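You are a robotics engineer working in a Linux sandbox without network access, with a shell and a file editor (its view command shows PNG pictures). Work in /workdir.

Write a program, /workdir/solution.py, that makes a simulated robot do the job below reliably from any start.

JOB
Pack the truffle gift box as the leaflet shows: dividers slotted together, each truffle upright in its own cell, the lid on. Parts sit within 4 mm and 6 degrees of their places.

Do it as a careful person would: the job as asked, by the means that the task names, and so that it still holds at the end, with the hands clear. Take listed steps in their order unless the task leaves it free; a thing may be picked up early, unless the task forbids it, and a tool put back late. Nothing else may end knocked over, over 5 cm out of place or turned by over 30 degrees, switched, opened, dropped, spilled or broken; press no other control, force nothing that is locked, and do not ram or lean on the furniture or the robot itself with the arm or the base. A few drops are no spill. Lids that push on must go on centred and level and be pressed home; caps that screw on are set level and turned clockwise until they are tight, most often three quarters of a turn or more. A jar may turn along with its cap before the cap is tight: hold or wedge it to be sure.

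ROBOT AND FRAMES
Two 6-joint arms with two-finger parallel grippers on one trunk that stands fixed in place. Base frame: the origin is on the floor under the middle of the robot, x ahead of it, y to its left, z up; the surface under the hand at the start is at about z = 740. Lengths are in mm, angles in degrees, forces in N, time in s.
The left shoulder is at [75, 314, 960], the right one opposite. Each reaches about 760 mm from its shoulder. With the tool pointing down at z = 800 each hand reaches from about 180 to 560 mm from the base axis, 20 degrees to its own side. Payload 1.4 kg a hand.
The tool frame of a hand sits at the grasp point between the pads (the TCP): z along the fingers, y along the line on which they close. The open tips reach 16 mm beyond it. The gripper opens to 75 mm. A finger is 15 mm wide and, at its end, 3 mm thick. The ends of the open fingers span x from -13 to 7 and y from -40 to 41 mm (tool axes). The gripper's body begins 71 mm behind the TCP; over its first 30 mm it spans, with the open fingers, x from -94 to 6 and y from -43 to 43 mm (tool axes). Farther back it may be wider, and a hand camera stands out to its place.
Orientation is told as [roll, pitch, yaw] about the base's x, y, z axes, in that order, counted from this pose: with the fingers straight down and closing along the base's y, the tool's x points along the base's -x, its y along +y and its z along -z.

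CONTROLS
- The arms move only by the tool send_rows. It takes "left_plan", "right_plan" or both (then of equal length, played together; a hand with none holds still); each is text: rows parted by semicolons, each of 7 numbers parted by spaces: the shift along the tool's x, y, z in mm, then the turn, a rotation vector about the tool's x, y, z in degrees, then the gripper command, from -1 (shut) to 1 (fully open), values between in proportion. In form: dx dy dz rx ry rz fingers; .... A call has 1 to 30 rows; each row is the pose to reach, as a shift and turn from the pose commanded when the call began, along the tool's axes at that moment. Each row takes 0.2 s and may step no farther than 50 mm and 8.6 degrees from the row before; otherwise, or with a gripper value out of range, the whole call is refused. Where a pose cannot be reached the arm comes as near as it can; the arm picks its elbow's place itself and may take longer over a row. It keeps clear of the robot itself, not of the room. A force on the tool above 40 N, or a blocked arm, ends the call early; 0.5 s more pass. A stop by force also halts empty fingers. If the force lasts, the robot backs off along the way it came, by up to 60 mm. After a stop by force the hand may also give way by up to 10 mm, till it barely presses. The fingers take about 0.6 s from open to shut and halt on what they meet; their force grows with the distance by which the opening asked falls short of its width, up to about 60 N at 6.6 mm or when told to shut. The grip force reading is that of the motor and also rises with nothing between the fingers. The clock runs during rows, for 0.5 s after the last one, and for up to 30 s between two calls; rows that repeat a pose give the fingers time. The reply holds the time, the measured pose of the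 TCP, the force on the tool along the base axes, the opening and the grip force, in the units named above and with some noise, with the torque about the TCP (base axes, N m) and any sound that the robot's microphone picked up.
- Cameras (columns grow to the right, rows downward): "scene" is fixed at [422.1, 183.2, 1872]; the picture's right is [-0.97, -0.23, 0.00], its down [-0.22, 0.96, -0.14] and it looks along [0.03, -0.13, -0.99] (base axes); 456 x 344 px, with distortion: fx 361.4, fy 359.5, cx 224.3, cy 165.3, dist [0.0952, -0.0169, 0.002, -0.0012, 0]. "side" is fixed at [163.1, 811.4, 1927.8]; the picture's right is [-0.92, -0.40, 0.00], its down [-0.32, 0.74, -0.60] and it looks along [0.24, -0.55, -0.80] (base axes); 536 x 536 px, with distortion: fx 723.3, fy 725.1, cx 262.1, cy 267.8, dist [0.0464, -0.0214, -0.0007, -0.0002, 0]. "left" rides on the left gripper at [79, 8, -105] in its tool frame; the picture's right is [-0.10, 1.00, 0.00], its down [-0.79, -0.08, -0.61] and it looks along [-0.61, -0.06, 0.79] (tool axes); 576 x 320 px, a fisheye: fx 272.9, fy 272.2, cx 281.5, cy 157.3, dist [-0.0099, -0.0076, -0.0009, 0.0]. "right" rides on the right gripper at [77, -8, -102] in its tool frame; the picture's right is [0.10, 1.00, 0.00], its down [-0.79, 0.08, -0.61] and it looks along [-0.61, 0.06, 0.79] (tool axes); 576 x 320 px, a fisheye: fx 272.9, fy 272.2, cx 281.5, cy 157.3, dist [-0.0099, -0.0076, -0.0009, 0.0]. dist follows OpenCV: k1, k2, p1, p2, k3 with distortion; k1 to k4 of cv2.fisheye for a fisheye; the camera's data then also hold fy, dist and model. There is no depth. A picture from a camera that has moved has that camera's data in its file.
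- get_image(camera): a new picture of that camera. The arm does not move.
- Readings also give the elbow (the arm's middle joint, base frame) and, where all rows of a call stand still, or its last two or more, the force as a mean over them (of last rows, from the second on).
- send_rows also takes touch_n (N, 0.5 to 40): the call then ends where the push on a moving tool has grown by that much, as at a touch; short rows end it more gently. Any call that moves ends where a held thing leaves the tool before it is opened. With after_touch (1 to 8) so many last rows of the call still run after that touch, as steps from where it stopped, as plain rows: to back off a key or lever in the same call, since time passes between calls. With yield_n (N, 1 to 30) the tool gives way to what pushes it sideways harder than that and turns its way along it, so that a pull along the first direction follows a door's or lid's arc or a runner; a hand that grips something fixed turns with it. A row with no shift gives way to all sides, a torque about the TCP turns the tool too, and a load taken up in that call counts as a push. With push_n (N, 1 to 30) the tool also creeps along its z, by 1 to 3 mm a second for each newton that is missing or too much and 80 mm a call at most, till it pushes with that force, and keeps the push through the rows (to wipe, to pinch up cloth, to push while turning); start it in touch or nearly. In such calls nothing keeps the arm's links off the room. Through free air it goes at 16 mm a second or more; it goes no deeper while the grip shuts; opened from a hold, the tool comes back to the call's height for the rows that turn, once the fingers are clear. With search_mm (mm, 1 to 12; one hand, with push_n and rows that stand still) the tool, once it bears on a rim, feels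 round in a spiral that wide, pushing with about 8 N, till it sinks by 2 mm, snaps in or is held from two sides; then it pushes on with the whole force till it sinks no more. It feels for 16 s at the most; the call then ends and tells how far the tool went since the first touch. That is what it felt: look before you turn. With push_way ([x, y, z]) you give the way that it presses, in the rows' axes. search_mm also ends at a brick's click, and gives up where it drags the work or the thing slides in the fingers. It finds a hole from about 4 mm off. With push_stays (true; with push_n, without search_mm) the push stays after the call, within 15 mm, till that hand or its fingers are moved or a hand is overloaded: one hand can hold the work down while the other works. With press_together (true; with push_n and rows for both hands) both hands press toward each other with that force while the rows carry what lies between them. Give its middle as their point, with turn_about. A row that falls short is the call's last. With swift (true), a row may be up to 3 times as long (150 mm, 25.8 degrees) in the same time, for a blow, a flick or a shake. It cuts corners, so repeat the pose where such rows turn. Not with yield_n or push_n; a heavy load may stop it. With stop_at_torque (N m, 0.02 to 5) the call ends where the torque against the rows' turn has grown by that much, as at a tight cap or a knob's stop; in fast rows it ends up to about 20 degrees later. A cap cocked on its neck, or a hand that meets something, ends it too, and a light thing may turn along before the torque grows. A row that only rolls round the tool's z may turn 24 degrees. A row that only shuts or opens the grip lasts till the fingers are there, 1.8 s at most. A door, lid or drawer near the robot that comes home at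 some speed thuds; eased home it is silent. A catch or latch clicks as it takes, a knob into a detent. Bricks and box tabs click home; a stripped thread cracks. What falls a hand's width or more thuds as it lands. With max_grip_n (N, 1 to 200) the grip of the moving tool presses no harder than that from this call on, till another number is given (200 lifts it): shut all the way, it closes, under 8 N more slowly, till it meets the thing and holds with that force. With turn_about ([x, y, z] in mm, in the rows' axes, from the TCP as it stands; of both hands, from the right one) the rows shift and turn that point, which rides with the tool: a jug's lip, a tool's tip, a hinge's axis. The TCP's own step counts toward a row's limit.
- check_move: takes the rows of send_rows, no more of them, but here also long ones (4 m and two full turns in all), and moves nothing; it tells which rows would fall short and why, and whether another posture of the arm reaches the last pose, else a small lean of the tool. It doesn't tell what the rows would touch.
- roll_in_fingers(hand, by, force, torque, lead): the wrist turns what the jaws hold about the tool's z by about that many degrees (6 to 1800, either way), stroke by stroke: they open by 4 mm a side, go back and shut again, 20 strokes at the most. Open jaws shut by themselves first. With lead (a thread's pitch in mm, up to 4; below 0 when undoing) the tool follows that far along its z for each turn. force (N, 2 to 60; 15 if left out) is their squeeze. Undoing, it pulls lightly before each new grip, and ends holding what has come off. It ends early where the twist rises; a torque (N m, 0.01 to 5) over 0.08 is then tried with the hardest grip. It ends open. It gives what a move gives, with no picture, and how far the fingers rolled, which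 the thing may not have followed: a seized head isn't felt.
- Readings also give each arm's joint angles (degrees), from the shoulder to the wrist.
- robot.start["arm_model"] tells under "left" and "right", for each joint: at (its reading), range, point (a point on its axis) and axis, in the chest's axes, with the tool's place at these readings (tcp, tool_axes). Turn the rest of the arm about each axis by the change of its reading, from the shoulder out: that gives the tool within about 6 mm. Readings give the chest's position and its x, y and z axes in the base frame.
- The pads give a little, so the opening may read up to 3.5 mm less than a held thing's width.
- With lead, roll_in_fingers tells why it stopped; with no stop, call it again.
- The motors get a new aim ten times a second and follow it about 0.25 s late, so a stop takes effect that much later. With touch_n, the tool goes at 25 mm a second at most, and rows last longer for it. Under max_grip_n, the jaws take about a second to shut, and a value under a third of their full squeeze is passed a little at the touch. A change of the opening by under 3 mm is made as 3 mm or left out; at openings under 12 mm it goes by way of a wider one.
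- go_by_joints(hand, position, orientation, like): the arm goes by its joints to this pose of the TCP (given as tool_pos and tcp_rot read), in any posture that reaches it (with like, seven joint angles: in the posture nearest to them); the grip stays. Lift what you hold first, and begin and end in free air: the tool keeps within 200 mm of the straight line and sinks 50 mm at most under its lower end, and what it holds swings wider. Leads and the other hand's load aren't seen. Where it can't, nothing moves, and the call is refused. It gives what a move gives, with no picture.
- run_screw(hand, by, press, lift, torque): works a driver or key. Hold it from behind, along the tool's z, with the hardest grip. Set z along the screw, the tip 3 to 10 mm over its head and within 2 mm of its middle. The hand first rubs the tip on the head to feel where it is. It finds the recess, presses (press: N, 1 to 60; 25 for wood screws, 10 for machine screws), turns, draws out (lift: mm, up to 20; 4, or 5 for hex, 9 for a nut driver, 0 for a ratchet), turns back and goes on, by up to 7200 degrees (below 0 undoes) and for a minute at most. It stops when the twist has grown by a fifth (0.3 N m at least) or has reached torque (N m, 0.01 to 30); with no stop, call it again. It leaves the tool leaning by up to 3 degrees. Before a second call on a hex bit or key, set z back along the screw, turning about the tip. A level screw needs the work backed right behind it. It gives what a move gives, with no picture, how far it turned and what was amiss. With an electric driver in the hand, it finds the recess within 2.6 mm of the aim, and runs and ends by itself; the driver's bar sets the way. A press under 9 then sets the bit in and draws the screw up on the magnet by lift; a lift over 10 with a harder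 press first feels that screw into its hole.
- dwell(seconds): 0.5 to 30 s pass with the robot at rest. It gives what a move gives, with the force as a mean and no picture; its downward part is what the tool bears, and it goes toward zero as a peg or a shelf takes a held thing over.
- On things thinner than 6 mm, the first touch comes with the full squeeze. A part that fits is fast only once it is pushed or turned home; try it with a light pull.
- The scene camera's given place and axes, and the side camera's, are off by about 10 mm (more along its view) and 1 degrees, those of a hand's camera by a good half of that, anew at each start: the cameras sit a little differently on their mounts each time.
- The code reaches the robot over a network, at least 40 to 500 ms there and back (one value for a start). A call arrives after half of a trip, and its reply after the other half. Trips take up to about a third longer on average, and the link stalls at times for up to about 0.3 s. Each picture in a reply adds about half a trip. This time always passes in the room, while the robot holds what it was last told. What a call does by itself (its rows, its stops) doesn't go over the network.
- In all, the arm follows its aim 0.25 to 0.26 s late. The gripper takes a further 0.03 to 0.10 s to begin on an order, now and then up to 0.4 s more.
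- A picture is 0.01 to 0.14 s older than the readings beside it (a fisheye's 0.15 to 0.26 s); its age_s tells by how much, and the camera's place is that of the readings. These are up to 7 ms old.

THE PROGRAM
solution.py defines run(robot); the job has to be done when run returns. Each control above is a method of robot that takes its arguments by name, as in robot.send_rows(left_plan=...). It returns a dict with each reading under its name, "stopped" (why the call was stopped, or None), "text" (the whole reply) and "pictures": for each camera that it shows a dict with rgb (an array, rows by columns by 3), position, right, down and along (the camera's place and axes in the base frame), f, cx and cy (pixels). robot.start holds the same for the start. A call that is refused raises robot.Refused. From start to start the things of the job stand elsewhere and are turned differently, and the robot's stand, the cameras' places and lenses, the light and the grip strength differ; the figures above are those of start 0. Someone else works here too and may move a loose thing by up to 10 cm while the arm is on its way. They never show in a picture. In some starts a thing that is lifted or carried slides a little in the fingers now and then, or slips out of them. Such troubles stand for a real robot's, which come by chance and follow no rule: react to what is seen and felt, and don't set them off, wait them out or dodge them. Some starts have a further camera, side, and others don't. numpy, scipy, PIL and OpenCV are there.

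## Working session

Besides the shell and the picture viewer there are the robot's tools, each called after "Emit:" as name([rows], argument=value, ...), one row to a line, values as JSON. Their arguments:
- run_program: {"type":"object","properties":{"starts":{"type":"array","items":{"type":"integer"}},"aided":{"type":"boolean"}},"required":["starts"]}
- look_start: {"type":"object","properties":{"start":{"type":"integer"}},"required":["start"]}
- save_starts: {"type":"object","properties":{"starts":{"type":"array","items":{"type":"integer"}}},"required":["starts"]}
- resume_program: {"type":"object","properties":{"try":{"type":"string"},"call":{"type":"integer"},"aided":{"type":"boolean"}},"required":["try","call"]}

Start 0 reads:
t: 0.0
left_tool_pos: [227.1, 497.1, 962.6]
left_tcp_rot: [0.2, 0.3, 0.2]
left_ft_force: [0.2, 0.7, 0.3]
left_wrist_torque: [0.02, 0.0, 0.01]
left_gripper_width: 74.9
left_grip_force: 0.0
left_joint angles: [-42.9, 3.9, 0.0, 104.6, 71.6, 90.3, -42.7]
left_elbow: [88.0, 325.9, 1223.0]
right_tool_pos: [287.1, -421.0, 960.9]
right_tcp_rot: [-0.5, 0.0, -0.3]
right_ft_force: [0.4, -0.6, -0.3]
right_wrist_torque: [0.01, 0.02, 0.01]
right_gripper_width: 74.9
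right_grip_force: 0.0
right_joint angles: [-23.9, 5.3, 0.0, 103.4, 71.0, 90.4, -23.5]
right_elbow: [101.0, -318.0, 1223.0]
chest position: [-0.2, -0.2, 960.0]
chest axes: [[1.0, 0.0, 0.0], [0.0, 1.0, 0.0], [0.0, 0.0, 1.0]]
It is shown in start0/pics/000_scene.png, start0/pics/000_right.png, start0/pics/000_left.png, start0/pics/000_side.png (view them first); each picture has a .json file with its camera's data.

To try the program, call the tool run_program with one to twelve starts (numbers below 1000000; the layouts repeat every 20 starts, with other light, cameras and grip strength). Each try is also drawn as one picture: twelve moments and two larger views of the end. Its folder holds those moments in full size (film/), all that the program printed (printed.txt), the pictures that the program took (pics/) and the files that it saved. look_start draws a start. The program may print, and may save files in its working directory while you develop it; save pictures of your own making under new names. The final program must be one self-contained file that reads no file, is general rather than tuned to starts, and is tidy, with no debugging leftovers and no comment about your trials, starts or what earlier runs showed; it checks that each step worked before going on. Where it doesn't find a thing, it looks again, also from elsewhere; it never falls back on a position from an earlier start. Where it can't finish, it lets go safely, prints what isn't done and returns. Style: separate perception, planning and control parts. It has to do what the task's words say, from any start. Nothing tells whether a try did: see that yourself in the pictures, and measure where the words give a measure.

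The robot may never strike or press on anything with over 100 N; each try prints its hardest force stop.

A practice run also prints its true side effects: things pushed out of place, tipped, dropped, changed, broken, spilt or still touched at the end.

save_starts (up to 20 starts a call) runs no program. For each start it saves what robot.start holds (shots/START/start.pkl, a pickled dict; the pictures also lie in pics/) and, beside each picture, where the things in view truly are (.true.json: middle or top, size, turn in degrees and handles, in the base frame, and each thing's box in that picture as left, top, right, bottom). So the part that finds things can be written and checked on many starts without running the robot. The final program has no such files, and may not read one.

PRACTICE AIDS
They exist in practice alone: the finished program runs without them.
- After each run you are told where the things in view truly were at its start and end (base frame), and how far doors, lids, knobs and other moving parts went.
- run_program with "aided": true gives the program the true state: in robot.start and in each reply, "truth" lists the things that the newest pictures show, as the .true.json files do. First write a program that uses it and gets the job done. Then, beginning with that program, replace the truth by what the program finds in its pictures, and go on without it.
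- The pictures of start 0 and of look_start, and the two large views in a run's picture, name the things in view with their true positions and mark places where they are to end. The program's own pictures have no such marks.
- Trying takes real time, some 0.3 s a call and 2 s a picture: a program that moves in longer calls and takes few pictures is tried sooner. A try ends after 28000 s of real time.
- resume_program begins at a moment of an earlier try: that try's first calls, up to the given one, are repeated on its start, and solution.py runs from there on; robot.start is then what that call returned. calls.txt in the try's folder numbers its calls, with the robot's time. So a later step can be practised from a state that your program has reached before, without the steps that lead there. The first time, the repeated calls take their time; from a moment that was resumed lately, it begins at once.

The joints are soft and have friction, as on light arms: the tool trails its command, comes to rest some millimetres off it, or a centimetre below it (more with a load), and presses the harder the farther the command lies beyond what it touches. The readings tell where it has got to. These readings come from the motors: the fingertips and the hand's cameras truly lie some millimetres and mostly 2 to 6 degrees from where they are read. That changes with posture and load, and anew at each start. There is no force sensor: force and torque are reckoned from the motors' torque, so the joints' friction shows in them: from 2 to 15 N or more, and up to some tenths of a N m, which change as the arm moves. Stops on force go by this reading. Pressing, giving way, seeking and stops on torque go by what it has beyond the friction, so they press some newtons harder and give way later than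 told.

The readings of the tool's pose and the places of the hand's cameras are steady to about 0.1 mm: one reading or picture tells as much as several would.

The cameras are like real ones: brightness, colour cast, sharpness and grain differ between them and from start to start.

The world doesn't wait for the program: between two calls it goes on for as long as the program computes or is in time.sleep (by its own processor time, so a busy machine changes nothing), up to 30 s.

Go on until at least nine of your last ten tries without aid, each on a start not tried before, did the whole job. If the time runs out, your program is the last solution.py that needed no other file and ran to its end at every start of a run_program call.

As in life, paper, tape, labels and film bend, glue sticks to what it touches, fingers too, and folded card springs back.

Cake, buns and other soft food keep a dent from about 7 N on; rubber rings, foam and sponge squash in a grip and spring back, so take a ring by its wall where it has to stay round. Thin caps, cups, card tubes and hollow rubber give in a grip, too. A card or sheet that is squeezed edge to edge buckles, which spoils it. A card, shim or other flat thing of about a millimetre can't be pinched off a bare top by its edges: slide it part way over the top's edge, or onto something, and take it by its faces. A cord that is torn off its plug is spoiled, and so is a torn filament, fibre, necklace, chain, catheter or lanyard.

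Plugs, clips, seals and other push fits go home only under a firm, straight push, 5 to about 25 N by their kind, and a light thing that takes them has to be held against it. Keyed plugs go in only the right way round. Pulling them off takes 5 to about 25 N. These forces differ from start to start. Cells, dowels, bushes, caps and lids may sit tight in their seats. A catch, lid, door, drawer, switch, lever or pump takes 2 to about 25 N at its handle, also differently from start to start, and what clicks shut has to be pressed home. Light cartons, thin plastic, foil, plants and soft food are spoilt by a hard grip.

```bash
cd /workdir; ls -laR . | head -50; for f in start0/pics/*.json; do echo $f; cat $f; echo; done; nproc; python3 -V; pip list 2>/dev/null
```

```text
.:
total 16
drwxr-xr-x  4 agent agent 4096 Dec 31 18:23 .
drwxr-xr-x 22 root  root  4096 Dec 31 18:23 ..
drwxr-xr-x  2 agent agent 4096 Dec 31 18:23 pics
drwxr-xr-x  3 agent agent 4096 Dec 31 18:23 start0

./pics:
total 8
drwxr-xr-x 2 agent agent 4096 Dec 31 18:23 .
drwxr-xr-x 4 agent agent 4096 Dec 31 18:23 ..

./start0:
total 12
drwxr-xr-x 3 agent agent 4096 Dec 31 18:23 .
drwxr-xr-x 4 agent agent 4096 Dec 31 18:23 ..
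drwxr-xr-x 2 agent agent 4096 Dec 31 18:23 pics

./start0/pics:
total 1228
drwxr-xr-x 2 agent agent   4096 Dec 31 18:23 .
drwxr-xr-x 3 agent agent   4096 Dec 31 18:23 ..
-rw-r--r-- 1 agent agent    271 Jan  1  1970 000_left.json
-rw-r--r-- 1 agent agent 269837 Jan  1  1970 000_left.png
-rw-r--r-- 1 agent agent    272 Jan  1  1970 000_right.json
-rw-r--r-- 1 agent agent 240103 Jan  1  1970 000_right.png
-rw-r--r-- 1 agent agent    274 Jan  1  1970 000_scene.json
-rw-r--r-- 1 agent agent 275199 Jan  1  1970 000_scene.png
-rw-r--r-- 1 agent agent    276 Jan  1  1970 000_side.json
-rw-r--r-- 1 agent agent 438351 Jan  1  1970 000_side.png
start0/pics/000_left.json
{"position": [148.3, 504.1, 1068.2], "right": [0.0926, 0.9957, 0.0019], "down": [0.791, -0.0746, 0.6072], "along": [0.6048, -0.0547, -0.7945], "f": 272.9, "cx": 281.5, "cy": 157.3, "fy": 272.2, "dist": [-0.0099, -0.0076, -0.0009, 0.0], "model": "fisheye", "age_s": 0.187}
start0/pics/000_right.json
{"position": [210.5, -426.6, 1062.1], "right": [-0.0929, 0.9956, -0.0091], "down": [0.7876, 0.0791, 0.6111], "along": [0.6091, 0.0496, -0.7915], "f": 272.9, "cx": 281.5, "cy": 157.3, "fy": 272.2, "dist": [-0.0099, -0.0076, -0.0009, 0.0], "model": "fisheye", "age_s": 0.24}
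start0/pics/000_scene.json
{"position": [422.1, 183.2, 1872.0], "right": [-0.974, -0.2268, 0.0], "down": [-0.2246, 0.9646, -0.1385], "along": [0.0314, -0.1349, -0.9904], "f": 361.4, "cx": 224.3, "cy": 165.3, "fy": 359.5, "dist": [0.0952, -0.0169, 0.002, -0.0012, 0], "model": "radial", "age_s": 0.107}
start0/pics/000_side.json
{"position": [163.1, 811.4, 1927.8], "right": [-0.9174, -0.3979, 0.0], "down": [-0.3196, 0.7368, -0.5958], "along": [0.237, -0.5466, -0.8031], "f": 723.3, "cx": 262.1, "cy": 267.8, "fy": 725.1, "dist": [0.0464, -0.0214, -0.0007, -0.0002, 0], "model": "radial", "age_s": 0.112}
2
Python 3.13.15
```

View /workdir/start0/pics/000_scene.png

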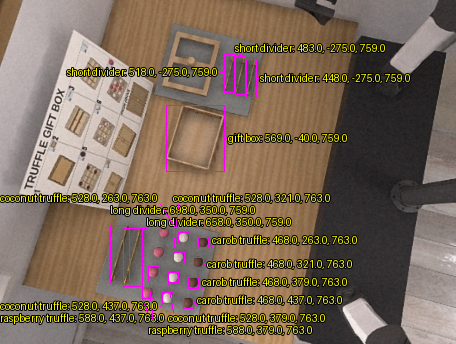

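View /workdir/start0/pics/000_side.png

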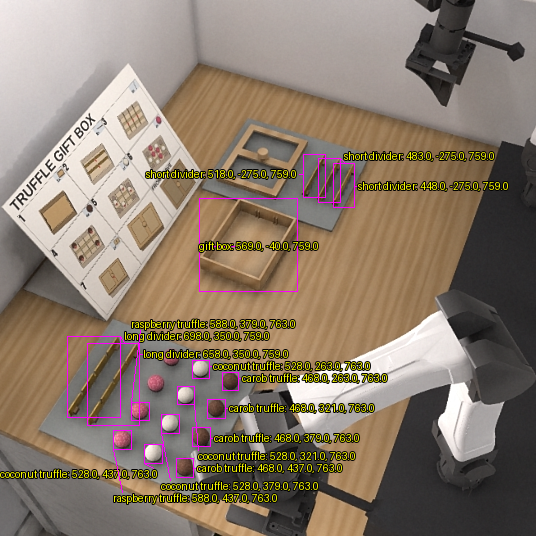

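View /workdir/start0/pics/000_left.png

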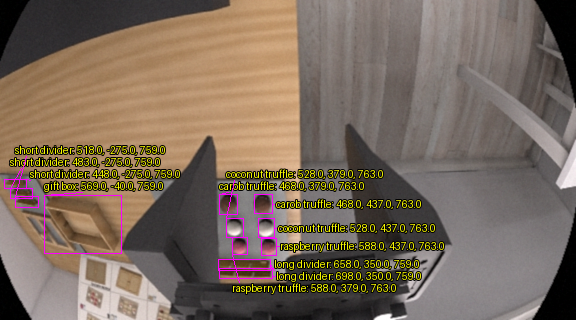

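View /workdir/start0/pics/000_right.png

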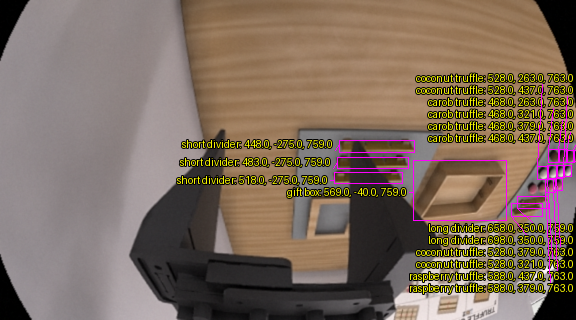

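Emit:
save_starts(starts=[0,1,2,3,4,5,6,7,8,9,10,11,12,13,14,15,16,17,18,19])

```text
shots/0: start.pkl, pics/000_scene.true.json, pics/000_right.true.json, pics/000_left.true.json, pics/000_side.true.json
shots/1: start.pkl, pics/000_scene.true.json, pics/000_right.true.json, pics/000_left.true.json, pics/000_side.true.json
shots/2: start.pkl, pics/000_scene.true.json, pics/000_right.true.json, pics/000_left.true.json, pics/000_side.true.json
shots/3: start.pkl, pics/000_scene.true.json, pics/000_right.true.json, pics/000_left.true.json, pics/000_side.true.json
shots/4: start.pkl, pics/000_scene.true.json, pics/000_right.true.json, pics/000_left.true.json, pics/000_side.true.json
shots/5: start.pkl, pics/000_scene.true.json, pics/000_right.true.json, pics/000_left.true.json, pics/000_side.true.json
shots/6: start.pkl, pics/000_scene.true.json, pics/000_right.true.json, pics/000_left.true.json, pics/000_side.true.json
shots/7: start.pkl, pics/000_scene.true.json, pics/000_right.true.json, pics/000_left.true.json, pics/000_side.true.json
shots/8: start.pkl, pics/000_scene.true.json, pics/000_right.true.json, pics/000_left.true.json, pics/000_side.true.json
shots/9: start.pkl, pics/000_scene.true.json, pics/000_right.true.json, pics/000_left.true.json, pics/000_side.true.json
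shots/10: start.pkl, pics/000_scene.true.json, pics/000_right.true.json, pics/000_left.true.json, pics/000_side.true.json
shots/11: start.pkl, pics/000_scene.true.json, pics/000_right.true.json, pics/000_left.true.json, pics/000_side.true.json
shots/12: start.pkl, pics/000_scene.true.json, pics/000_right.true.json, pics/000_left.true.json, pics/000_side.true.json
shots/13: start.pkl, pics/000_scene.true.json, pics/000_right.true.json, pics/000_left.true.json, pics/000_side.true.json
shots/14: start.pkl, pics/000_scene.true.json, pics/000_right.true.json, pics/000_left.true.json, pics/000_side.true.json
shots/15: start.pkl, pics/000_scene.true.json, pics/000_right.true.json, pics/000_left.true.json, pics/000_side.true.json
shots/16: start.pkl, pics/000_scene.true.json, pics/000_right.true.json, pics/000_left.true.json, pics/000_side.true.json
shots/17: start.pkl, pics/000_scene.true.json, pics/000_right.true.json, pics/000_left.true.json, pics/000_side.true.json
shots/18: start.pkl, pics/000_scene.true.json, pics/000_right.true.json, pics/000_left.true.json, pics/000_side.true.json
shots/19: start.pkl, pics/000_scene.true.json, pics/000_right.true.json, pics/000_left.true.json, pics/000_side.true.json
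```

```bash
cd /workdir; ls -R shots | head -40; python3 -c "
import numpy, scipy, cv2, PIL; print(numpy.__version__, scipy.__version__, cv2.__version__, PIL.__version__)"; free -g
```

```text
shots:
0
1
10
11
12
13
14
15
16
17
18
19
2
3
4
5
6
7
8
9

shots/0:
pics
start.pkl

shots/0/pics:
000_left.json
000_left.png
000_left.true.json
000_right.json
000_right.png
000_right.true.json
000_scene.json
000_scene.png
000_scene.true.json
000_side.json
000_side.png
000_side.true.json

2.3.5 1.16.1 4.12.0 12.3.0
               total        used        free      shared  buff/cache   available
Mem:               3           0           3           0           0           3
Swap:              0           0           0
```

```bash
cd /workdir; cat shots/0/pics/000_scene.true.json; echo; python3 -c "
import pickle
d=pickle.load(open('shots/0/start.pkl','rb'))
for k,v in d.items():
    if k=='pictures':
        for c,p in v.items(): print(c,{a:(b if a!='rgb' else b.shape) for a,b in p.items()})
    else: print(k,':',v)
"
python3 -c "
import cv2
im=cv2.imread('shots/0/pics/000_side.png')
cv2.imwrite('/tmp/a.png',cv2.resize(im[50:330,0:380],None,fx=4,fy=4,interpolation=cv2.INTER_CUBIC))
"
```

```text
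{"time_s": 0.0, "things": [{"name": "gift box", "centre": [569.0, -40.0, 759.0], "size": [177.0, 135.0, 39.0], "yaw": -92.0, "tilt": 0, "foot_top_z": [740.0, 779.0], "box": [166, 105, 224, 171]}, {"name": "long divider", "centre": [658.0, 350.0, 759.0], "size": [166.0, 2.0, 22.0], "yaw": -90.0, "tilt": 0, "foot_top_z": [748.0, 770.0], "box": [123, 228, 142, 286]}, {"name": "long divider", "centre": [698.0, 350.0, 759.0], "size": [166.0, 2.0, 22.0], "yaw": -90.0, "tilt": 0, "foot_top_z": [748.0, 770.0], "box": [110, 225, 129, 283]}, {"name": "short divider", "centre": [448.0, -275.0, 759.0], "size": [122.0, 2.0, 22.0], "yaw": -90.0, "tilt": 0, "foot_top_z": [748.0, 770.0], "box": [246, 59, 256, 97]}, {"name": "short divider", "centre": [483.0, -275.0, 759.0], "size": [122.0, 2.0, 22.0], "yaw": -90.0, "tilt": 0, "foot_top_z": [748.0, 770.0], "box": [235, 56, 245, 94]}, {"name": "short divider", "centre": [518.0, -275.0, 759.0], "size": [122.0, 2.0, 22.0], "yaw": -90.0, "tilt": 0, "foot_top_z": [748.0, 770.0], "box": [224, 54, 234, 92]}, {"name": "carob truffle", "centre": [468.0, 437.0, 763.0], "size": [30.0, 30.0, 30.0], "yaw": -90.0, "tilt": 0, "foot_top_z": [748.0, 778.0], "box": [183, 297, 193, 308]}, {"name": "carob truffle", "centre": [468.0, 379.0, 763.0], "size": [30.0, 30.0, 30.0], "yaw": -90.0, "tilt": 0, "foot_top_z": [748.0, 778.0], "box": [188, 277, 198, 288]}, {"name": "carob truffle", "centre": [468.0, 321.0, 763.0], "size": [30.0, 30.0, 30.0], "yaw": -90.0, "tilt": 0, "foot_top_z": [748.0, 778.0], "box": [193, 257, 203, 267]}, {"name": "carob truffle", "centre": [468.0, 263.0, 763.0], "size": [30.0, 30.0, 30.0], "yaw": -90.0, "tilt": 0, "foot_top_z": [748.0, 778.0], "box": [198, 237, 208, 247]}, {"name": "coconut truffle", "centre": [528.0, 437.0, 763.0], "size":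 [30.0, 30.0, 30.0], "yaw": -90.0, "tilt": 0, "foot_top_z": [748.0, 778.0], "box": [162, 292, 173, 303]}, {"name": "coconut truffle", "centre": [528.0, 379.0, 763.0], "size": [30.0, 30.0, 30.0], "yaw": -90.0, "tilt": 0, "foot_top_z": [748.0, 778.0], "box": [168, 272, 178, 282]}, {"name": "coconut truffle", "centre": [528.0, 321.0, 763.0], "size": [30.0, 30.0, 30.0], "yaw": -90.0, "tilt": 0, "foot_top_z": [748.0, 778.0], "box": [173, 252, 184, 263]}, {"name": "coconut truffle", "centre": [528.0, 263.0, 763.0], "size": [30.0, 30.0, 30.0], "yaw": -90.0, "tilt": 0, "foot_top_z": [748.0, 778.0], "box": [178, 232, 189, 243]}, {"name": "raspberry truffle", "centre": [588.0, 437.0, 763.0], "size": [30.0, 30.0, 30.0], "yaw": -90.0, "tilt": 0, "foot_top_z": [748.0, 778.0], "box": [142, 287, 153, 298]}, {"name": "raspberry truffle", "centre": [588.0, 379.0, 763.0], "size": [30.0, 30.0, 30.0], "yaw": -90.0, "tilt": 0, "foot_top_z": [748.0, 778.0], "box": [148, 266, 159, 277]}]}
stopped : None
text : t: 0.0
left_tool_pos: [227.1, 497.1, 962.6]
left_tcp_rot: [0.2, 0.3, 0.2]
left_ft_force: [0.2, 0.7, 0.3]
left_wrist_torque: [0.02, 0.0, 0.01]
left_gripper_width: 74.9
left_grip_force: 0.0
left_joint angles: [-42.9, 3.9, 0.0, 104.6, 71.6, 90.3, -42.7]
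left_elbow: [88.0, 325.9, 1223.0]
right_tool_pos: [287.1, -421.0, 960.9]
right_tcp_rot: [-0.5, 0.0, -0.3]
right_ft_force: [0.4, -0.6, -0.3]
right_wrist_torque: [0.01, 0.02, 0.01]
right_gripper_width: 74.9
right_grip_force: 0.0
right_joint angles: [-23.9, 5.3, 0.0, 103.4, 71.0, 90.4, -23.5]
right_elbow: [101.0, -318.0, 1223.0]
chest position: [-0.2, -0.2, 960.0]
chest axes: [[1.0, 0.0, 0.0], [0.0, 1.0, 0.0], [0.0, 0.0, 1.0]]
t : 0.0
left_tool_pos : [227.1, 497.1, 962.6]
left_tcp_rot : [0.2, 0.3, 0.2]
left_ft_force : [0.2, 0.7, 0.3]
left_wrist_torque : [0.02, 0.0, 0.01]
left_gripper_width : 74.9
left_grip_force : 0.0
left_joint angles : [-42.9, 3.9, 0.0, 104.6, 71.6, 90.3, -42.7]
left_elbow : [88.0, 325.9, 1223.0]
right_tool_pos : [287.1, -421.0, 960.9]
right_tcp_rot : [-0.5, 0.0, -0.3]
right_ft_force : [0.4, -0.6, -0.3]
right_wrist_torque : [0.01, 0.02, 0.01]
right_gripper_width : 74.9
right_grip_force : 0.0
right_joint angles : [-23.9, 5.3, 0.0, 103.4, 71.0, 90.4, -23.5]
right_elbow : [101.0, -318.0, 1223.0]
chest position : [-0.2, -0.2, 960.0]
chest axes : [[1.0, 0.0, 0.0], [0.0, 1.0, 0.0], [0.0, 0.0, 1.0]]
scene {'position': array([ 422.1,  183.2, 1872. ]), 'right': array([-0.974 , -0.2268,  0.    ]), 'down': array([-0.2246,  0.9646, -0.1385]), 'along': array([ 0.0314, -0.1349, -0.9904]), 'f': 361.4, 'cx': 224.3, 'cy': 165.3, 'fy': 359.5, 'dist': array([ 0.0952, -0.0169,  0.002 , -0.0012,  0.    ]), 'model': 'radial', 'age_s': 0.107, 'rgb': (344, 456, 3)}
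right {'position': array([ 210.5, -426.6, 1062.1]), 'right': array([-0.0929,  0.9956, -0.0091]), 'down': array([0.7876, 0.0791, 0.6111]), 'along': array([ 0.6091,  0.0496, -0.7915]), 'f': 272.9, 'cx': 281.5, 'cy': 157.3, 'fy': 272.2, 'dist': array([-0.0099, -0.0076, -0.0009,  0.    ]), 'model': 'fisheye', 'age_s': 0.24, 'rgb': (320, 576, 3)}
left {'position': array([ 148.3,  504.1, 1068.2]), 'right': array([0.0926, 0.9957, 0.0019]), 'down': array([ 0.791 , -0.0746,  0.6072]), 'along': array([ 0.6048, -0.0547, -0.7945]), 'f': 272.9, 'cx': 281.5, 'cy': 157.3, 'fy': 272.2, 'dist': array([-0.0099, -0.0076, -0.0009,  0.    ]), 'model': 'fisheye', 'age_s': 0.187, 'rgb': (320, 576, 3)}
side {'position': array([ 163.1,  811.4, 1927.8]), 'right': array([-0.9174, -0.3979,  0.    ]), 'down': array([-0.3196,  0.7368, -0.5958]), 'along': array([ 0.237 , -0.5466, -0.8031]), 'f': 723.3, 'cx': 262.1, 'cy': 267.8, 'fy': 725.1, 'dist': array([ 0.0464, -0.0214, -0.0007, -0.0002,  0.    ]), 'model': 'radial', 'age_s': 0.112, 'rgb': (536, 536, 3)}
arm_model : {'left': {'at': [-42.9, 3.88, 0.0, 104.57, 71.63, 90.3, -42.66], 'range': [[-148.0, 173.0], [-88.0, 118.0], [0.0, 0.0], [2.0, 175.0], [-88.0, 88.0], [2.0, 178.0], [-118.0, 118.0]], 'point': [[60.0, 300.0, -40.9], [74.7, 313.6, 0.0], [74.7, 313.6, 0.0], [87.7, 325.7, 263.4], [271.9, 496.9, 242.8], [300.7, 523.7, 168.8], [271.6, 496.9, 133.5]], 'axis': [[0.0, 0.0, -1.0], [-0.6808, 0.7325, 0.0], [0.0, 0.0, 0.0], [-0.6808, 0.7325, 0.0], [-0.6808, 0.7325, 0.0], [0.7325, 0.6808, -0.0013], [0.0045, -0.003, 1.0]], 'slides': [False, False, False, False, False, False, False], 'tcp': [227.1, 497.2, 2.7], 'tool_axes': [[-1.0, -0.0042, 0.0045], [-0.0042, 1.0, 0.003], [-0.0045, 0.003, -1.0]]}, 'right': {'at': [-23.85, 5.34, 0.0, 103.37, 71.05, 90.44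, -23.54], 'range': [[-148.0, 173.0], [-88.0, 118.0], [0.0, 0.0], [2.0, 175.0], [-88.0, 88.0], [2.0, 178.0], [-118.0, 118.0]], 'point': [[60.0, -300.0, -40.9], [78.3, -308.1, 0.0], [78.3, -308.1, 0.0], [100.8, -318.0, 262.9], [330.6, -419.6, 241.1], [367.0, -435.7, 167.2], [330.9, -420.1, 131.8]], 'axis': [[0.0, 0.0, 1.0], [0.4044, 0.9146, 0.0], [0.0, 0.0, 0.0], [0.4044, 0.9146, 0.0], [0.4044, 0.9146, 0.0], [-0.9146, 0.4044, -0.0041], [0.0007, -0.0088, -1.0]], 'slides': [False, False, False, False, False, False, False], 'tcp': [287.0, -421.0, 0.8], 'tool_axes': [[-1.0, 0.0054, -0.0007], [0.0054, 0.9999, -0.0088], [0.0007, -0.0088, -1.0]]}}
```

View /tmp/a.png

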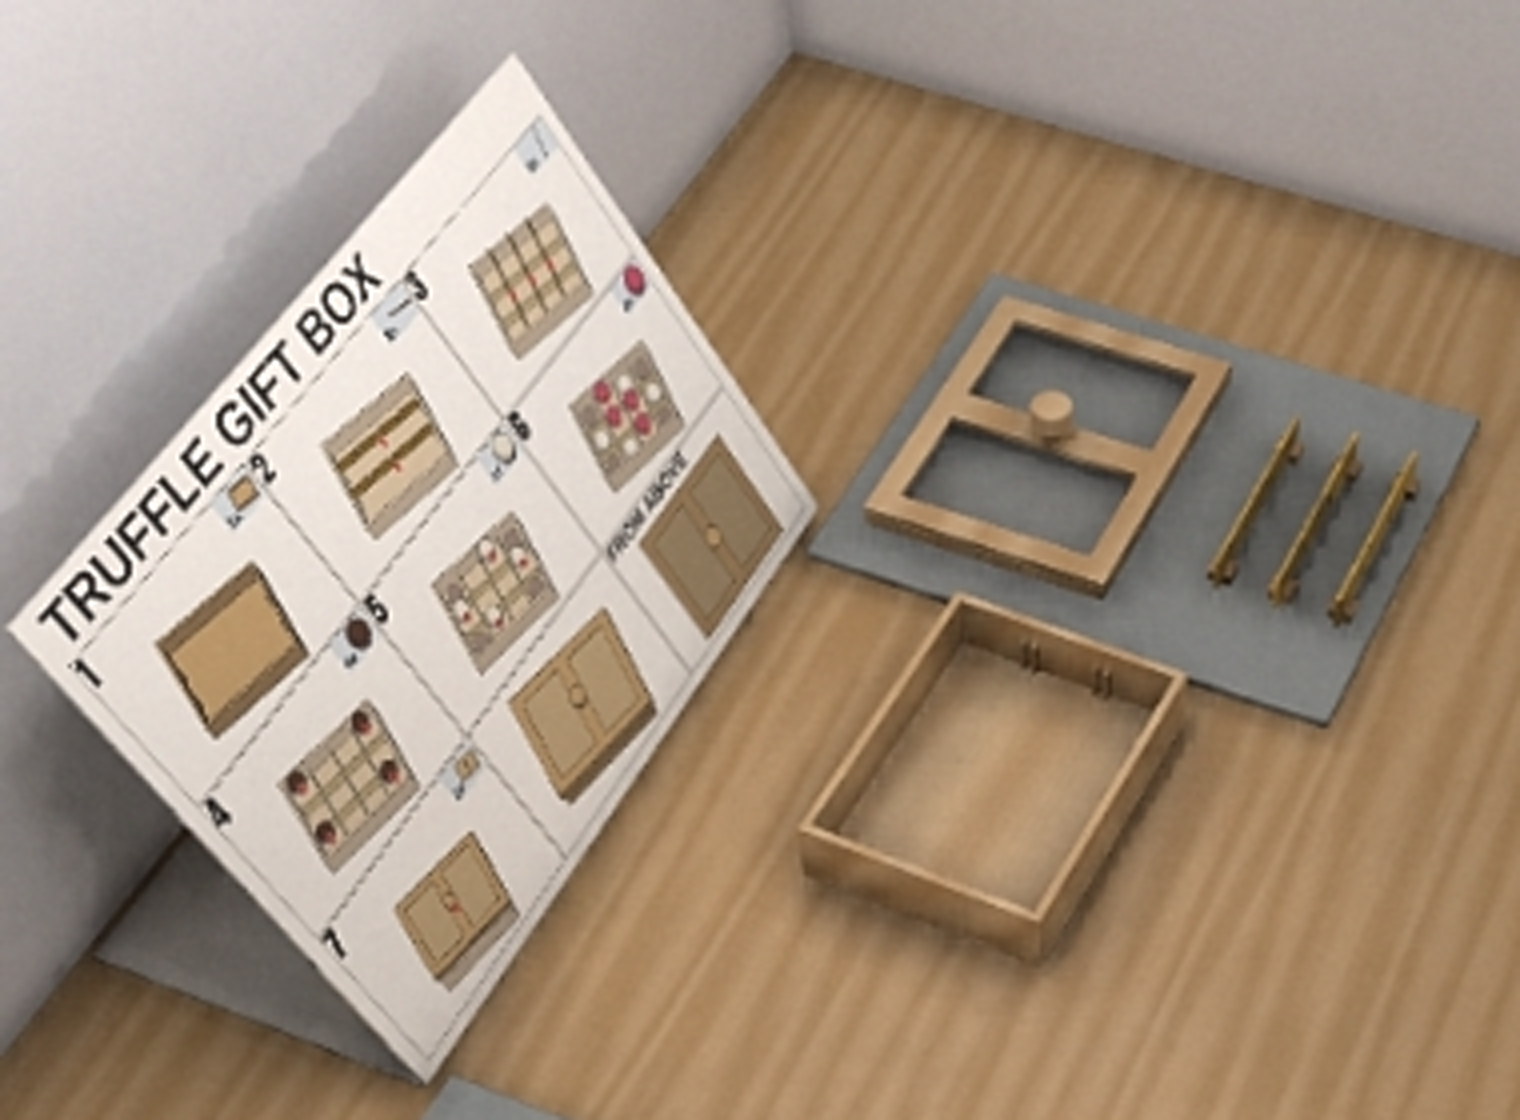

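```bash
cd /workdir; mkdir -p dev; cat > dev/truth.py <<'E'
import json,glob
for s in range(20):
    th={}
    for f in glob.glob(f'shots/{s}/pics/*.true.json'):
        for t in json.load(open(f))['things']:
            th[(t['name'],tuple(t['centre']))]=t
    print('---',s,len(th))
    names=sorted(set(k[0] for k in th))
    for n in names:
        print('  ',n,[ (k[1],th[k]['yaw']) for k in sorted(th) if k[0]==n], set(tuple(th[k]['size']) for k in th if k[0]==n))
E
python3 dev/truth.py
python3 -c "
import cv2, numpy as np
for name,cols,k in (('scene',4,12),):
  for part in range(2):
    ims=[cv2.resize(cv2.imread(f'shots/{s}/pics/000_{name}.png'),(456,344)) for s in range(part*12,min(20,part*12+12))]
    while len(ims)%4: ims.append(ims[0]*0)
    cv2.imwrite(f'/tmp/{name}{part}.png',np.vstack([np.hstack(ims[i:i+4]) for i in range(0,len(ims),4)]))
"
```

```text
--- 0 16
   carob truffle [((468.0, 263.0, 763.0), -90.0), ((468.0, 321.0, 763.0), -90.0), ((468.0, 379.0, 763.0), -90.0), ((468.0, 437.0, 763.0), -90.0)] {(30.0, 30.0, 30.0)}
   coconut truffle [((528.0, 263.0, 763.0), -90.0), ((528.0, 321.0, 763.0), -90.0), ((528.0, 379.0, 763.0), -90.0), ((528.0, 437.0, 763.0), -90.0)] {(30.0, 30.0, 30.0)}
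   gift box [((569.0, -40.0, 759.0), -92.0)] {(177.0, 135.0, 39.0)}
   long divider [((658.0, 350.0, 759.0), -90.0), ((698.0, 350.0, 759.0), -90.0)] {(166.0, 2.0, 22.0)}
   raspberry truffle [((588.0, 379.0, 763.0), -90.0), ((588.0, 437.0, 763.0), -90.0)] {(30.0, 30.0, 30.0)}
   short divider [((448.0, -275.0, 759.0), -90.0), ((483.0, -275.0, 759.0), -90.0), ((518.0, -275.0, 759.0), -90.0)] {(122.0, 2.0, 22.0)}
--- 1 16
   carob truffle [((468.0, 263.0, 763.0), -90.0), ((468.0, 321.0, 763.0), -90.0), ((468.0, 379.0, 763.0), -90.0), ((468.0, 437.0, 763.0), -90.0)] {(30.0, 30.0, 30.0)}
   coconut truffle [((528.0, 263.0, 763.0), -90.0), ((528.0, 321.0, 763.0), -90.0), ((528.0, 379.0, 763.0), -90.0), ((528.0, 437.0, 763.0), -90.0)] {(30.0, 30.0, 30.0)}
   gift box [((564.0, -2.0, 759.0), -119.0)] {(177.0, 135.0, 39.0)}
   long divider [((658.0, 350.0, 759.0), -90.0), ((698.0, 350.0, 759.0), -90.0)] {(166.0, 2.0, 22.0)}
   raspberry truffle [((588.0, 379.0, 763.0), -90.0), ((588.0, 437.0, 763.0), -90.0)] {(30.0, 30.0, 30.0)}
   short divider [((448.0, -275.0, 759.0), -90.0), ((483.0, -275.0, 759.0), -90.0), ((518.0, -275.0, 759.0), -90.0)] {(122.0, 2.0, 22.0)}
--- 2 16
   carob truffle [((468.0, 263.0, 763.0), -90.0), ((468.0, 321.0, 763.0), -90.0), ((468.0, 379.0, 763.0), -90.0), ((468.0, 437.0, 763.0), -90.0)] {(30.0, 30.0, 30.0)}
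   coconut truffle [((528.0, 263.0, 763.0), -90.0), ((528.0, 321.0, 763.0), -90.0), ((528.0, 379.0, 763.0), -90.0), ((528.0, 437.0, 763.0), -90.0)] {(30.0, 30.0, 30.0)}
   gift box [((565.0, 20.0, 759.0), -83.0)] {(177.0, 135.0, 39.0)}
   long divider [((658.0, 350.0, 759.0), -90.0), ((698.0, 350.0, 759.0), -90.0)] {(166.0, 2.0, 22.0)}
   raspberry truffle [((588.0, 379.0, 763.0), -90.0), ((588.0, 437.0, 763.0), -90.0)] {(30.0, 30.0, 30.0)}
   short divider [((448.0, -275.0, 759.0), -90.0), ((483.0, -275.0, 759.0), -90.0), ((518.0, -275.0, 759.0), -90.0)] {(122.0, 2.0, 22.0)}
--- 3 16
   carob truffle [((468.0, 263.0, 763.0), -90.0), ((468.0, 321.0, 763.0), -90.0), ((468.0, 379.0, 763.0), -90.0), ((468.0, 437.0, 763.0), -90.0)] {(30.0, 30.0, 30.0)}
   coconut truffle [((528.0, 263.0, 763.0), -90.0), ((528.0, 321.0, 763.0), -90.0), ((528.0, 379.0, 763.0), -90.0), ((528.0, 437.0, 763.0), -90.0)] {(30.0, 30.0, 30.0)}
   gift box [((548.0, 41.0, 759.0), -105.0)] {(177.0, 135.0, 39.0)}
   long divider [((658.0, 350.0, 759.0), -90.0), ((698.0, 350.0, 759.0), -90.0)] {(166.0, 2.0, 22.0)}
   raspberry truffle [((588.0, 379.0, 763.0), -90.0), ((588.0, 437.0, 763.0), -90.0)] {(30.0, 30.0, 30.0)}
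   short divider [((448.0, -275.0, 759.0), -90.0), ((483.0, -275.0, 759.0), -90.0), ((518.0, -275.0, 759.0), -90.0)] {(122.0, 2.0, 22.0)}
--- 4 16
   carob truffle [((468.0, 263.0, 763.0), -90.0), ((468.0, 321.0, 763.0), -90.0), ((468.0, 379.0, 763.0), -90.0), ((468.0, 437.0, 763.0), -90.0)] {(30.0, 30.0, 30.0)}
   coconut truffle [((528.0, 263.0, 763.0), -90.0), ((528.0, 321.0, 763.0), -90.0), ((528.0, 379.0, 763.0), -90.0), ((528.0, 437.0, 763.0), -90.0)] {(30.0, 30.0, 30.0)}
   gift box [((569.0, 76.0, 759.0), -87.0)] {(177.0, 135.0, 39.0)}
   long divider [((658.0, 350.0, 759.0), -90.0), ((698.0, 350.0, 759.0), -90.0)] {(166.0, 2.0, 22.0)}
   raspberry truffle [((588.0, 379.0, 763.0), -90.0), ((588.0, 437.0, 763.0), -90.0)] {(30.0, 30.0, 30.0)}
   short divider [((448.0, -275.0, 759.0), -90.0), ((483.0, -275.0, 759.0), -90.0), ((518.0, -275.0, 759.0), -90.0)] {(122.0, 2.0, 22.0)}
--- 5 16
   carob truffle [((458.0, 272.0, 763.0), -90.0), ((458.0, 330.0, 763.0), -90.0), ((459.0, 388.0, 763.0), -90.0), ((459.0, 446.0, 763.0), -90.0)] {(30.0, 30.0, 30.0)}
   coconut truffle [((518.0, 271.0, 763.0), -90.0), ((518.0, 329.0, 763.0), -90.0), ((519.0, 387.0, 763.0), -90.0), ((519.0, 445.0, 763.0), -90.0)] {(30.0, 30.0, 30.0)}
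   gift box [((584.0, 2.0, 759.0), -65.0)] {(177.0, 135.0, 39.0)}
   long divider [((649.0, 358.0, 759.0), -90.0), ((689.0, 358.0, 759.0), -90.0)] {(166.0, 2.0, 22.0)}
   raspberry truffle [((579.0, 387.0, 763.0), -90.0), ((579.0, 445.0, 763.0), -90.0)] {(30.0, 30.0, 30.0)}
   short divider [((448.0, -275.0, 759.0), -90.0), ((483.0, -275.0, 759.0), -90.0), ((518.0, -275.0, 759.0), -90.0)] {(122.0, 2.0, 22.0)}
--- 6 16
   carob truffle [((468.0, 263.0, 763.0), -90.0), ((468.0, 321.0, 763.0), -90.0), ((468.0, 379.0, 763.0), -90.0), ((468.0, 437.0, 763.0), -90.0)] {(30.0, 30.0, 30.0)}
   coconut truffle [((528.0, 263.0, 763.0), -90.0), ((528.0, 321.0, 763.0), -90.0), ((528.0, 379.0, 763.0), -90.0), ((528.0, 437.0, 763.0), -90.0)] {(30.0, 30.0, 30.0)}
   gift box [((566.0, -10.0, 759.0), -113.0)] {(177.0, 135.0, 39.0)}
   long divider [((658.0, 350.0, 759.0), -90.0), ((698.0, 350.0, 759.0), -90.0)] {(166.0, 2.0, 22.0)}
   raspberry truffle [((588.0, 379.0, 763.0), -90.0), ((588.0, 437.0, 763.0), -90.0)] {(30.0, 30.0, 30.0)}
   short divider [((448.0, -275.0, 759.0), -90.0), ((483.0, -275.0, 759.0), -90.0), ((518.0, -275.0, 759.0), -90.0)] {(122.0, 2.0, 22.0)}
--- 7 16
   carob truffle [((468.0, 263.0, 763.0), -90.0), ((468.0, 321.0, 763.0), -90.0), ((468.0, 379.0, 763.0), -90.0), ((468.0, 437.0, 763.0), -90.0)] {(30.0, 30.0, 30.0)}
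   coconut truffle [((528.0, 263.0, 763.0), -90.0), ((528.0, 321.0, 763.0), -90.0), ((528.0, 379.0, 763.0), -90.0), ((528.0, 437.0, 763.0), -90.0)] {(30.0, 30.0, 30.0)}
   gift box [((568.0, -18.0, 759.0), -79.0)] {(177.0, 135.0, 39.0)}
   long divider [((658.0, 350.0, 759.0), -90.0), ((698.0, 350.0, 759.0), -90.0)] {(166.0, 2.0, 22.0)}
   raspberry truffle [((588.0, 379.0, 763.0), -90.0), ((588.0, 437.0, 763.0), -90.0)] {(30.0, 30.0, 30.0)}
   short divider [((448.0, -275.0, 759.0), -90.0), ((483.0, -275.0, 759.0), -90.0), ((518.0, -275.0, 759.0), -90.0)] {(122.0, 2.0, 22.0)}
--- 8 16
   carob truffle [((461.0, 264.0, 763.0), -92.0), ((462.0, 322.0, 763.0), -92.0), ((464.0, 380.0, 763.0), -92.0), ((466.0, 438.0, 763.0), -92.0)] {(30.0, 30.0, 30.0)}
   coconut truffle [((521.0, 262.0, 763.0), -92.0), ((522.0, 320.0, 763.0), -92.0), ((524.0, 378.0, 763.0), -92.0), ((526.0, 436.0, 763.0), -92.0)] {(30.0, 30.0, 30.0)}
   gift box [((546.0, 52.0, 759.0), -80.0)] {(177.0, 135.0, 39.0)}
   long divider [((653.0, 345.0, 759.0), -92.0), ((693.0, 344.0, 759.0), -92.0)] {(166.0, 2.0, 22.0)}
   raspberry truffle [((584.0, 376.0, 763.0), -92.0), ((586.0, 434.0, 763.0), -92.0)] {(30.0, 30.0, 30.0)}
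   short divider [((448.0, -275.0, 759.0), -90.0), ((483.0, -275.0, 759.0), -90.0), ((518.0, -275.0, 759.0), -90.0)] {(122.0, 2.0, 22.0)}
--- 9 16
   carob truffle [((468.0, 263.0, 763.0), -90.0), ((468.0, 321.0, 763.0), -90.0), ((468.0, 379.0, 763.0), -90.0), ((468.0, 437.0, 763.0), -90.0)] {(30.0, 30.0, 30.0)}
   coconut truffle [((528.0, 263.0, 763.0), -90.0), ((528.0, 321.0, 763.0), -90.0), ((528.0, 379.0, 763.0), -90.0), ((528.0, 437.0, 763.0), -90.0)] {(30.0, 30.0, 30.0)}
   gift box [((569.0, 27.0, 759.0), -61.0)] {(177.0, 135.0, 39.0)}
   long divider [((658.0, 350.0, 759.0), -90.0), ((698.0, 350.0, 759.0), -90.0)] {(166.0, 2.0, 22.0)}
   raspberry truffle [((588.0, 379.0, 763.0), -90.0), ((588.0, 437.0, 763.0), -90.0)] {(30.0, 30.0, 30.0)}
   short divider [((448.0, -275.0, 759.0), -90.0), ((483.0, -275.0, 759.0), -90.0), ((518.0, -275.0, 759.0), -90.0)] {(122.0, 2.0, 22.0)}
--- 10 16
   carob truffle [((468.0, 263.0, 763.0), -90.0), ((468.0, 321.0, 763.0), -90.0), ((468.0, 379.0, 763.0), -90.0), ((468.0, 437.0, 763.0), -90.0)] {(30.0, 30.0, 30.0)}
   coconut truffle [((528.0, 263.0, 763.0), -90.0), ((528.0, 321.0, 763.0), -90.0), ((528.0, 379.0, 763.0), -90.0), ((528.0, 437.0, 763.0), -90.0)] {(30.0, 30.0, 30.0)}
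   gift box [((564.0, 57.0, 759.0), -99.0)] {(177.0, 135.0, 39.0)}
   long divider [((658.0, 350.0, 759.0), -90.0), ((698.0, 350.0, 759.0), -90.0)] {(166.0, 2.0, 22.0)}
   raspberry truffle [((588.0, 379.0, 763.0), -90.0), ((588.0, 437.0, 763.0), -90.0)] {(30.0, 30.0, 30.0)}
   short divider [((448.0, -275.0, 759.0), -90.0), ((483.0, -275.0, 759.0), -90.0), ((518.0, -275.0, 759.0), -90.0)] {(122.0, 2.0, 22.0)}
--- 11 16
   carob truffle [((468.0, 263.0, 763.0), -90.0), ((468.0, 321.0, 763.0), -90.0), ((468.0, 379.0, 763.0), -90.0), ((468.0, 437.0, 763.0), -90.0)] {(30.0, 30.0, 30.0)}
   coconut truffle [((528.0, 263.0, 763.0), -90.0), ((528.0, 321.0, 763.0), -90.0), ((528.0, 379.0, 763.0), -90.0), ((528.0, 437.0, 763.0), -90.0)] {(30.0, 30.0, 30.0)}
   gift box [((564.0, -16.0, 759.0), -63.0)] {(177.0, 135.0, 39.0)}
   long divider [((658.0, 350.0, 759.0), -90.0), ((698.0, 350.0, 759.0), -90.0)] {(166.0, 2.0, 22.0)}
   raspberry truffle [((588.0, 379.0, 763.0), -90.0), ((588.0, 437.0, 763.0), -90.0)] {(30.0, 30.0, 30.0)}
   short divider [((448.0, -275.0, 759.0), -90.0), ((483.0, -275.0, 759.0), -90.0), ((518.0, -275.0, 759.0), -90.0)] {(122.0, 2.0, 22.0)}
--- 12 16
   carob truffle [((468.0, 263.0, 763.0), -90.0), ((468.0, 321.0, 763.0), -90.0), ((468.0, 379.0, 763.0), -90.0), ((468.0, 437.0, 763.0), -90.0)] {(30.0, 30.0, 30.0)}
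   coconut truffle [((528.0, 263.0, 763.0), -90.0), ((528.0, 321.0, 763.0), -90.0), ((528.0, 379.0, 763.0), -90.0), ((528.0, 437.0, 763.0), -90.0)] {(30.0, 30.0, 30.0)}
   gift box [((570.0, 30.0, 759.0), -72.0)] {(177.0, 135.0, 39.0)}
   long divider [((658.0, 350.0, 759.0), -90.0), ((698.0, 350.0, 759.0), -90.0)] {(166.0, 2.0, 22.0)}
   raspberry truffle [((588.0, 379.0, 763.0), -90.0), ((588.0, 437.0, 763.0), -90.0)] {(30.0, 30.0, 30.0)}
   short divider [((448.0, -275.0, 759.0), -90.0), ((483.0, -275.0, 759.0), -90.0), ((518.0, -275.0, 759.0), -90.0)] {(122.0, 2.0, 22.0)}
--- 13 16
   carob truffle [((468.0, 263.0, 763.0), -90.0), ((468.0, 321.0, 763.0), -90.0), ((468.0, 379.0, 763.0), -90.0), ((468.0, 437.0, 763.0), -90.0)] {(30.0, 30.0, 30.0)}
   coconut truffle [((528.0, 263.0, 763.0), -90.0), ((528.0, 321.0, 763.0), -90.0), ((528.0, 379.0, 763.0), -90.0), ((528.0, 437.0, 763.0), -90.0)] {(30.0, 30.0, 30.0)}
   gift box [((558.0, 17.0, 759.0), -55.0)] {(177.0, 135.0, 39.0)}
   long divider [((658.0, 350.0, 759.0), -90.0), ((698.0, 350.0, 759.0), -90.0)] {(166.0, 2.0, 22.0)}
   raspberry truffle [((588.0, 379.0, 763.0), -90.0), ((588.0, 437.0, 763.0), -90.0)] {(30.0, 30.0, 30.0)}
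   short divider [((448.0, -275.0, 759.0), -90.0), ((483.0, -275.0, 759.0), -90.0), ((518.0, -275.0, 759.0), -90.0)] {(122.0, 2.0, 22.0)}
--- 14 16
   carob truffle [((468.0, 263.0, 763.0), -90.0), ((468.0, 321.0, 763.0), -90.0), ((468.0, 379.0, 763.0), -90.0), ((468.0, 437.0, 763.0), -90.0)] {(30.0, 30.0, 30.0)}
   coconut truffle [((528.0, 263.0, 763.0), -90.0), ((528.0, 321.0, 763.0), -90.0), ((528.0, 379.0, 763.0), -90.0), ((528.0, 437.0, 763.0), -90.0)] {(30.0, 30.0, 30.0)}
   gift box [((556.0, 30.0, 759.0), -98.0)] {(177.0, 135.0, 39.0)}
   long divider [((658.0, 350.0, 759.0), -90.0), ((698.0, 350.0, 759.0), -90.0)] {(166.0, 2.0, 22.0)}
   raspberry truffle [((588.0, 379.0, 763.0), -90.0), ((588.0, 437.0, 763.0), -90.0)] {(30.0, 30.0, 30.0)}
   short divider [((448.0, -275.0, 759.0), -90.0), ((483.0, -275.0, 759.0), -90.0), ((518.0, -275.0, 759.0), -90.0)] {(122.0, 2.0, 22.0)}
--- 15 16
   carob truffle [((468.0, 263.0, 763.0), -90.0), ((468.0, 321.0, 763.0), -90.0), ((468.0, 379.0, 763.0), -90.0), ((468.0, 437.0, 763.0), -90.0)] {(30.0, 30.0, 30.0)}
   coconut truffle [((528.0, 263.0, 763.0), -90.0), ((528.0, 321.0, 763.0), -90.0), ((528.0, 379.0, 763.0), -90.0), ((528.0, 437.0, 763.0), -90.0)] {(30.0, 30.0, 30.0)}
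   gift box [((576.0, 33.0, 759.0), -86.0)] {(177.0, 135.0, 39.0)}
   long divider [((658.0, 350.0, 759.0), -90.0), ((698.0, 350.0, 759.0), -90.0)] {(166.0, 2.0, 22.0)}
   raspberry truffle [((588.0, 379.0, 763.0), -90.0), ((588.0, 437.0, 763.0), -90.0)] {(30.0, 30.0, 30.0)}
   short divider [((448.0, -275.0, 759.0), -90.0), ((483.0, -275.0, 759.0), -90.0), ((518.0, -275.0, 759.0), -90.0)] {(122.0, 2.0, 22.0)}
--- 16 16
   carob truffle [((468.0, 263.0, 763.0), -90.0), ((468.0, 321.0, 763.0), -90.0), ((468.0, 379.0, 763.0), -90.0), ((468.0, 437.0, 763.0), -90.0)] {(30.0, 30.0, 30.0)}
   coconut truffle [((528.0, 263.0, 763.0), -90.0), ((528.0, 321.0, 763.0), -90.0), ((528.0, 379.0, 763.0), -90.0), ((528.0, 437.0, 763.0), -90.0)] {(30.0, 30.0, 30.0)}
   gift box [((552.0, -4.0, 759.0), -70.0)] {(177.0, 135.0, 39.0)}
   long divider [((658.0, 350.0, 759.0), -90.0), ((698.0, 350.0, 759.0), -90.0)] {(166.0, 2.0, 22.0)}
   raspberry truffle [((588.0, 379.0, 763.0), -90.0), ((588.0, 437.0, 763.0), -90.0)] {(30.0, 30.0, 30.0)}
   short divider [((448.0, -275.0, 759.0), -90.0), ((483.0, -275.0, 759.0), -90.0), ((518.0, -275.0, 759.0), -90.0)] {(122.0, 2.0, 22.0)}
--- 17 16
   carob truffle [((468.0, 263.0, 763.0), -90.0), ((468.0, 321.0, 763.0), -90.0), ((468.0, 379.0, 763.0), -90.0), ((468.0, 437.0, 763.0), -90.0)] {(30.0, 30.0, 30.0)}
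   coconut truffle [((528.0, 263.0, 763.0), -90.0), ((528.0, 321.0, 763.0), -90.0), ((528.0, 379.0, 763.0), -90.0), ((528.0, 437.0, 763.0), -90.0)] {(30.0, 30.0, 30.0)}
   gift box [((552.0, -11.0, 759.0), -89.0)] {(177.0, 135.0, 39.0)}
   long divider [((658.0, 350.0, 759.0), -90.0), ((698.0, 350.0, 759.0), -90.0)] {(166.0, 2.0, 22.0)}
   raspberry truffle [((588.0, 379.0, 763.0), -90.0), ((588.0, 437.0, 763.0), -90.0)] {(30.0, 30.0, 30.0)}
   short divider [((448.0, -275.0, 759.0), -90.0), ((483.0, -275.0, 759.0), -90.0), ((518.0, -275.0, 759.0), -90.0)] {(122.0, 2.0, 22.0)}
--- 18 16
   carob truffle [((462.0, 262.0, 763.0), -91.0), ((464.0, 320.0, 763.0), -91.0), ((465.0, 378.0, 763.0), -91.0), ((466.0, 436.0, 763.0), -91.0)] {(30.0, 30.0, 30.0)}
   coconut truffle [((522.0, 261.0, 763.0), -91.0), ((524.0, 319.0, 763.0), -91.0), ((525.0, 377.0, 763.0), -91.0), ((526.0, 435.0, 763.0), -91.0)] {(30.0, 30.0, 30.0)}
   gift box [((548.0, 24.0, 759.0), -110.0)] {(177.0, 135.0, 39.0)}
   long divider [((654.0, 345.0, 759.0), -91.0), ((694.0, 344.0, 759.0), -91.0)] {(166.0, 2.0, 22.0)}
   raspberry truffle [((585.0, 375.0, 763.0), -91.0), ((586.0, 433.0, 763.0), -91.0)] {(30.0, 30.0, 30.0)}
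   short divider [((448.0, -275.0, 759.0), -90.0), ((483.0, -275.0, 759.0), -90.0), ((518.0, -275.0, 759.0), -90.0)] {(122.0, 2.0, 22.0)}
--- 19 16
   carob truffle [((466.0, 372.0, 763.0), -90.0), ((466.0, 430.0, 763.0), -90.0), ((467.0, 256.0, 763.0), -90.0), ((467.0, 314.0, 763.0), -90.0)] {(30.0, 30.0, 30.0)}
   coconut truffle [((526.0, 372.0, 763.0), -90.0), ((526.0, 430.0, 763.0), -90.0), ((527.0, 256.0, 763.0), -90.0), ((527.0, 314.0, 763.0), -90.0)] {(30.0, 30.0, 30.0)}
   gift box [((556.0, 1.0, 759.0), -103.0)] {(177.0, 135.0, 39.0)}
   long divider [((656.0, 344.0, 759.0), -90.0), ((696.0, 345.0, 759.0), -90.0)] {(166.0, 2.0, 22.0)}
   raspberry truffle [((586.0, 373.0, 763.0), -90.0), ((586.0, 431.0, 763.0), -90.0)] {(30.0, 30.0, 30.0)}
   short divider [((448.0, -275.0, 759.0), -90.0), ((483.0, -275.0, 759.0), -90.0), ((518.0, -275.0, 759.0), -90.0)] {(122.0, 2.0, 22.0)}
```

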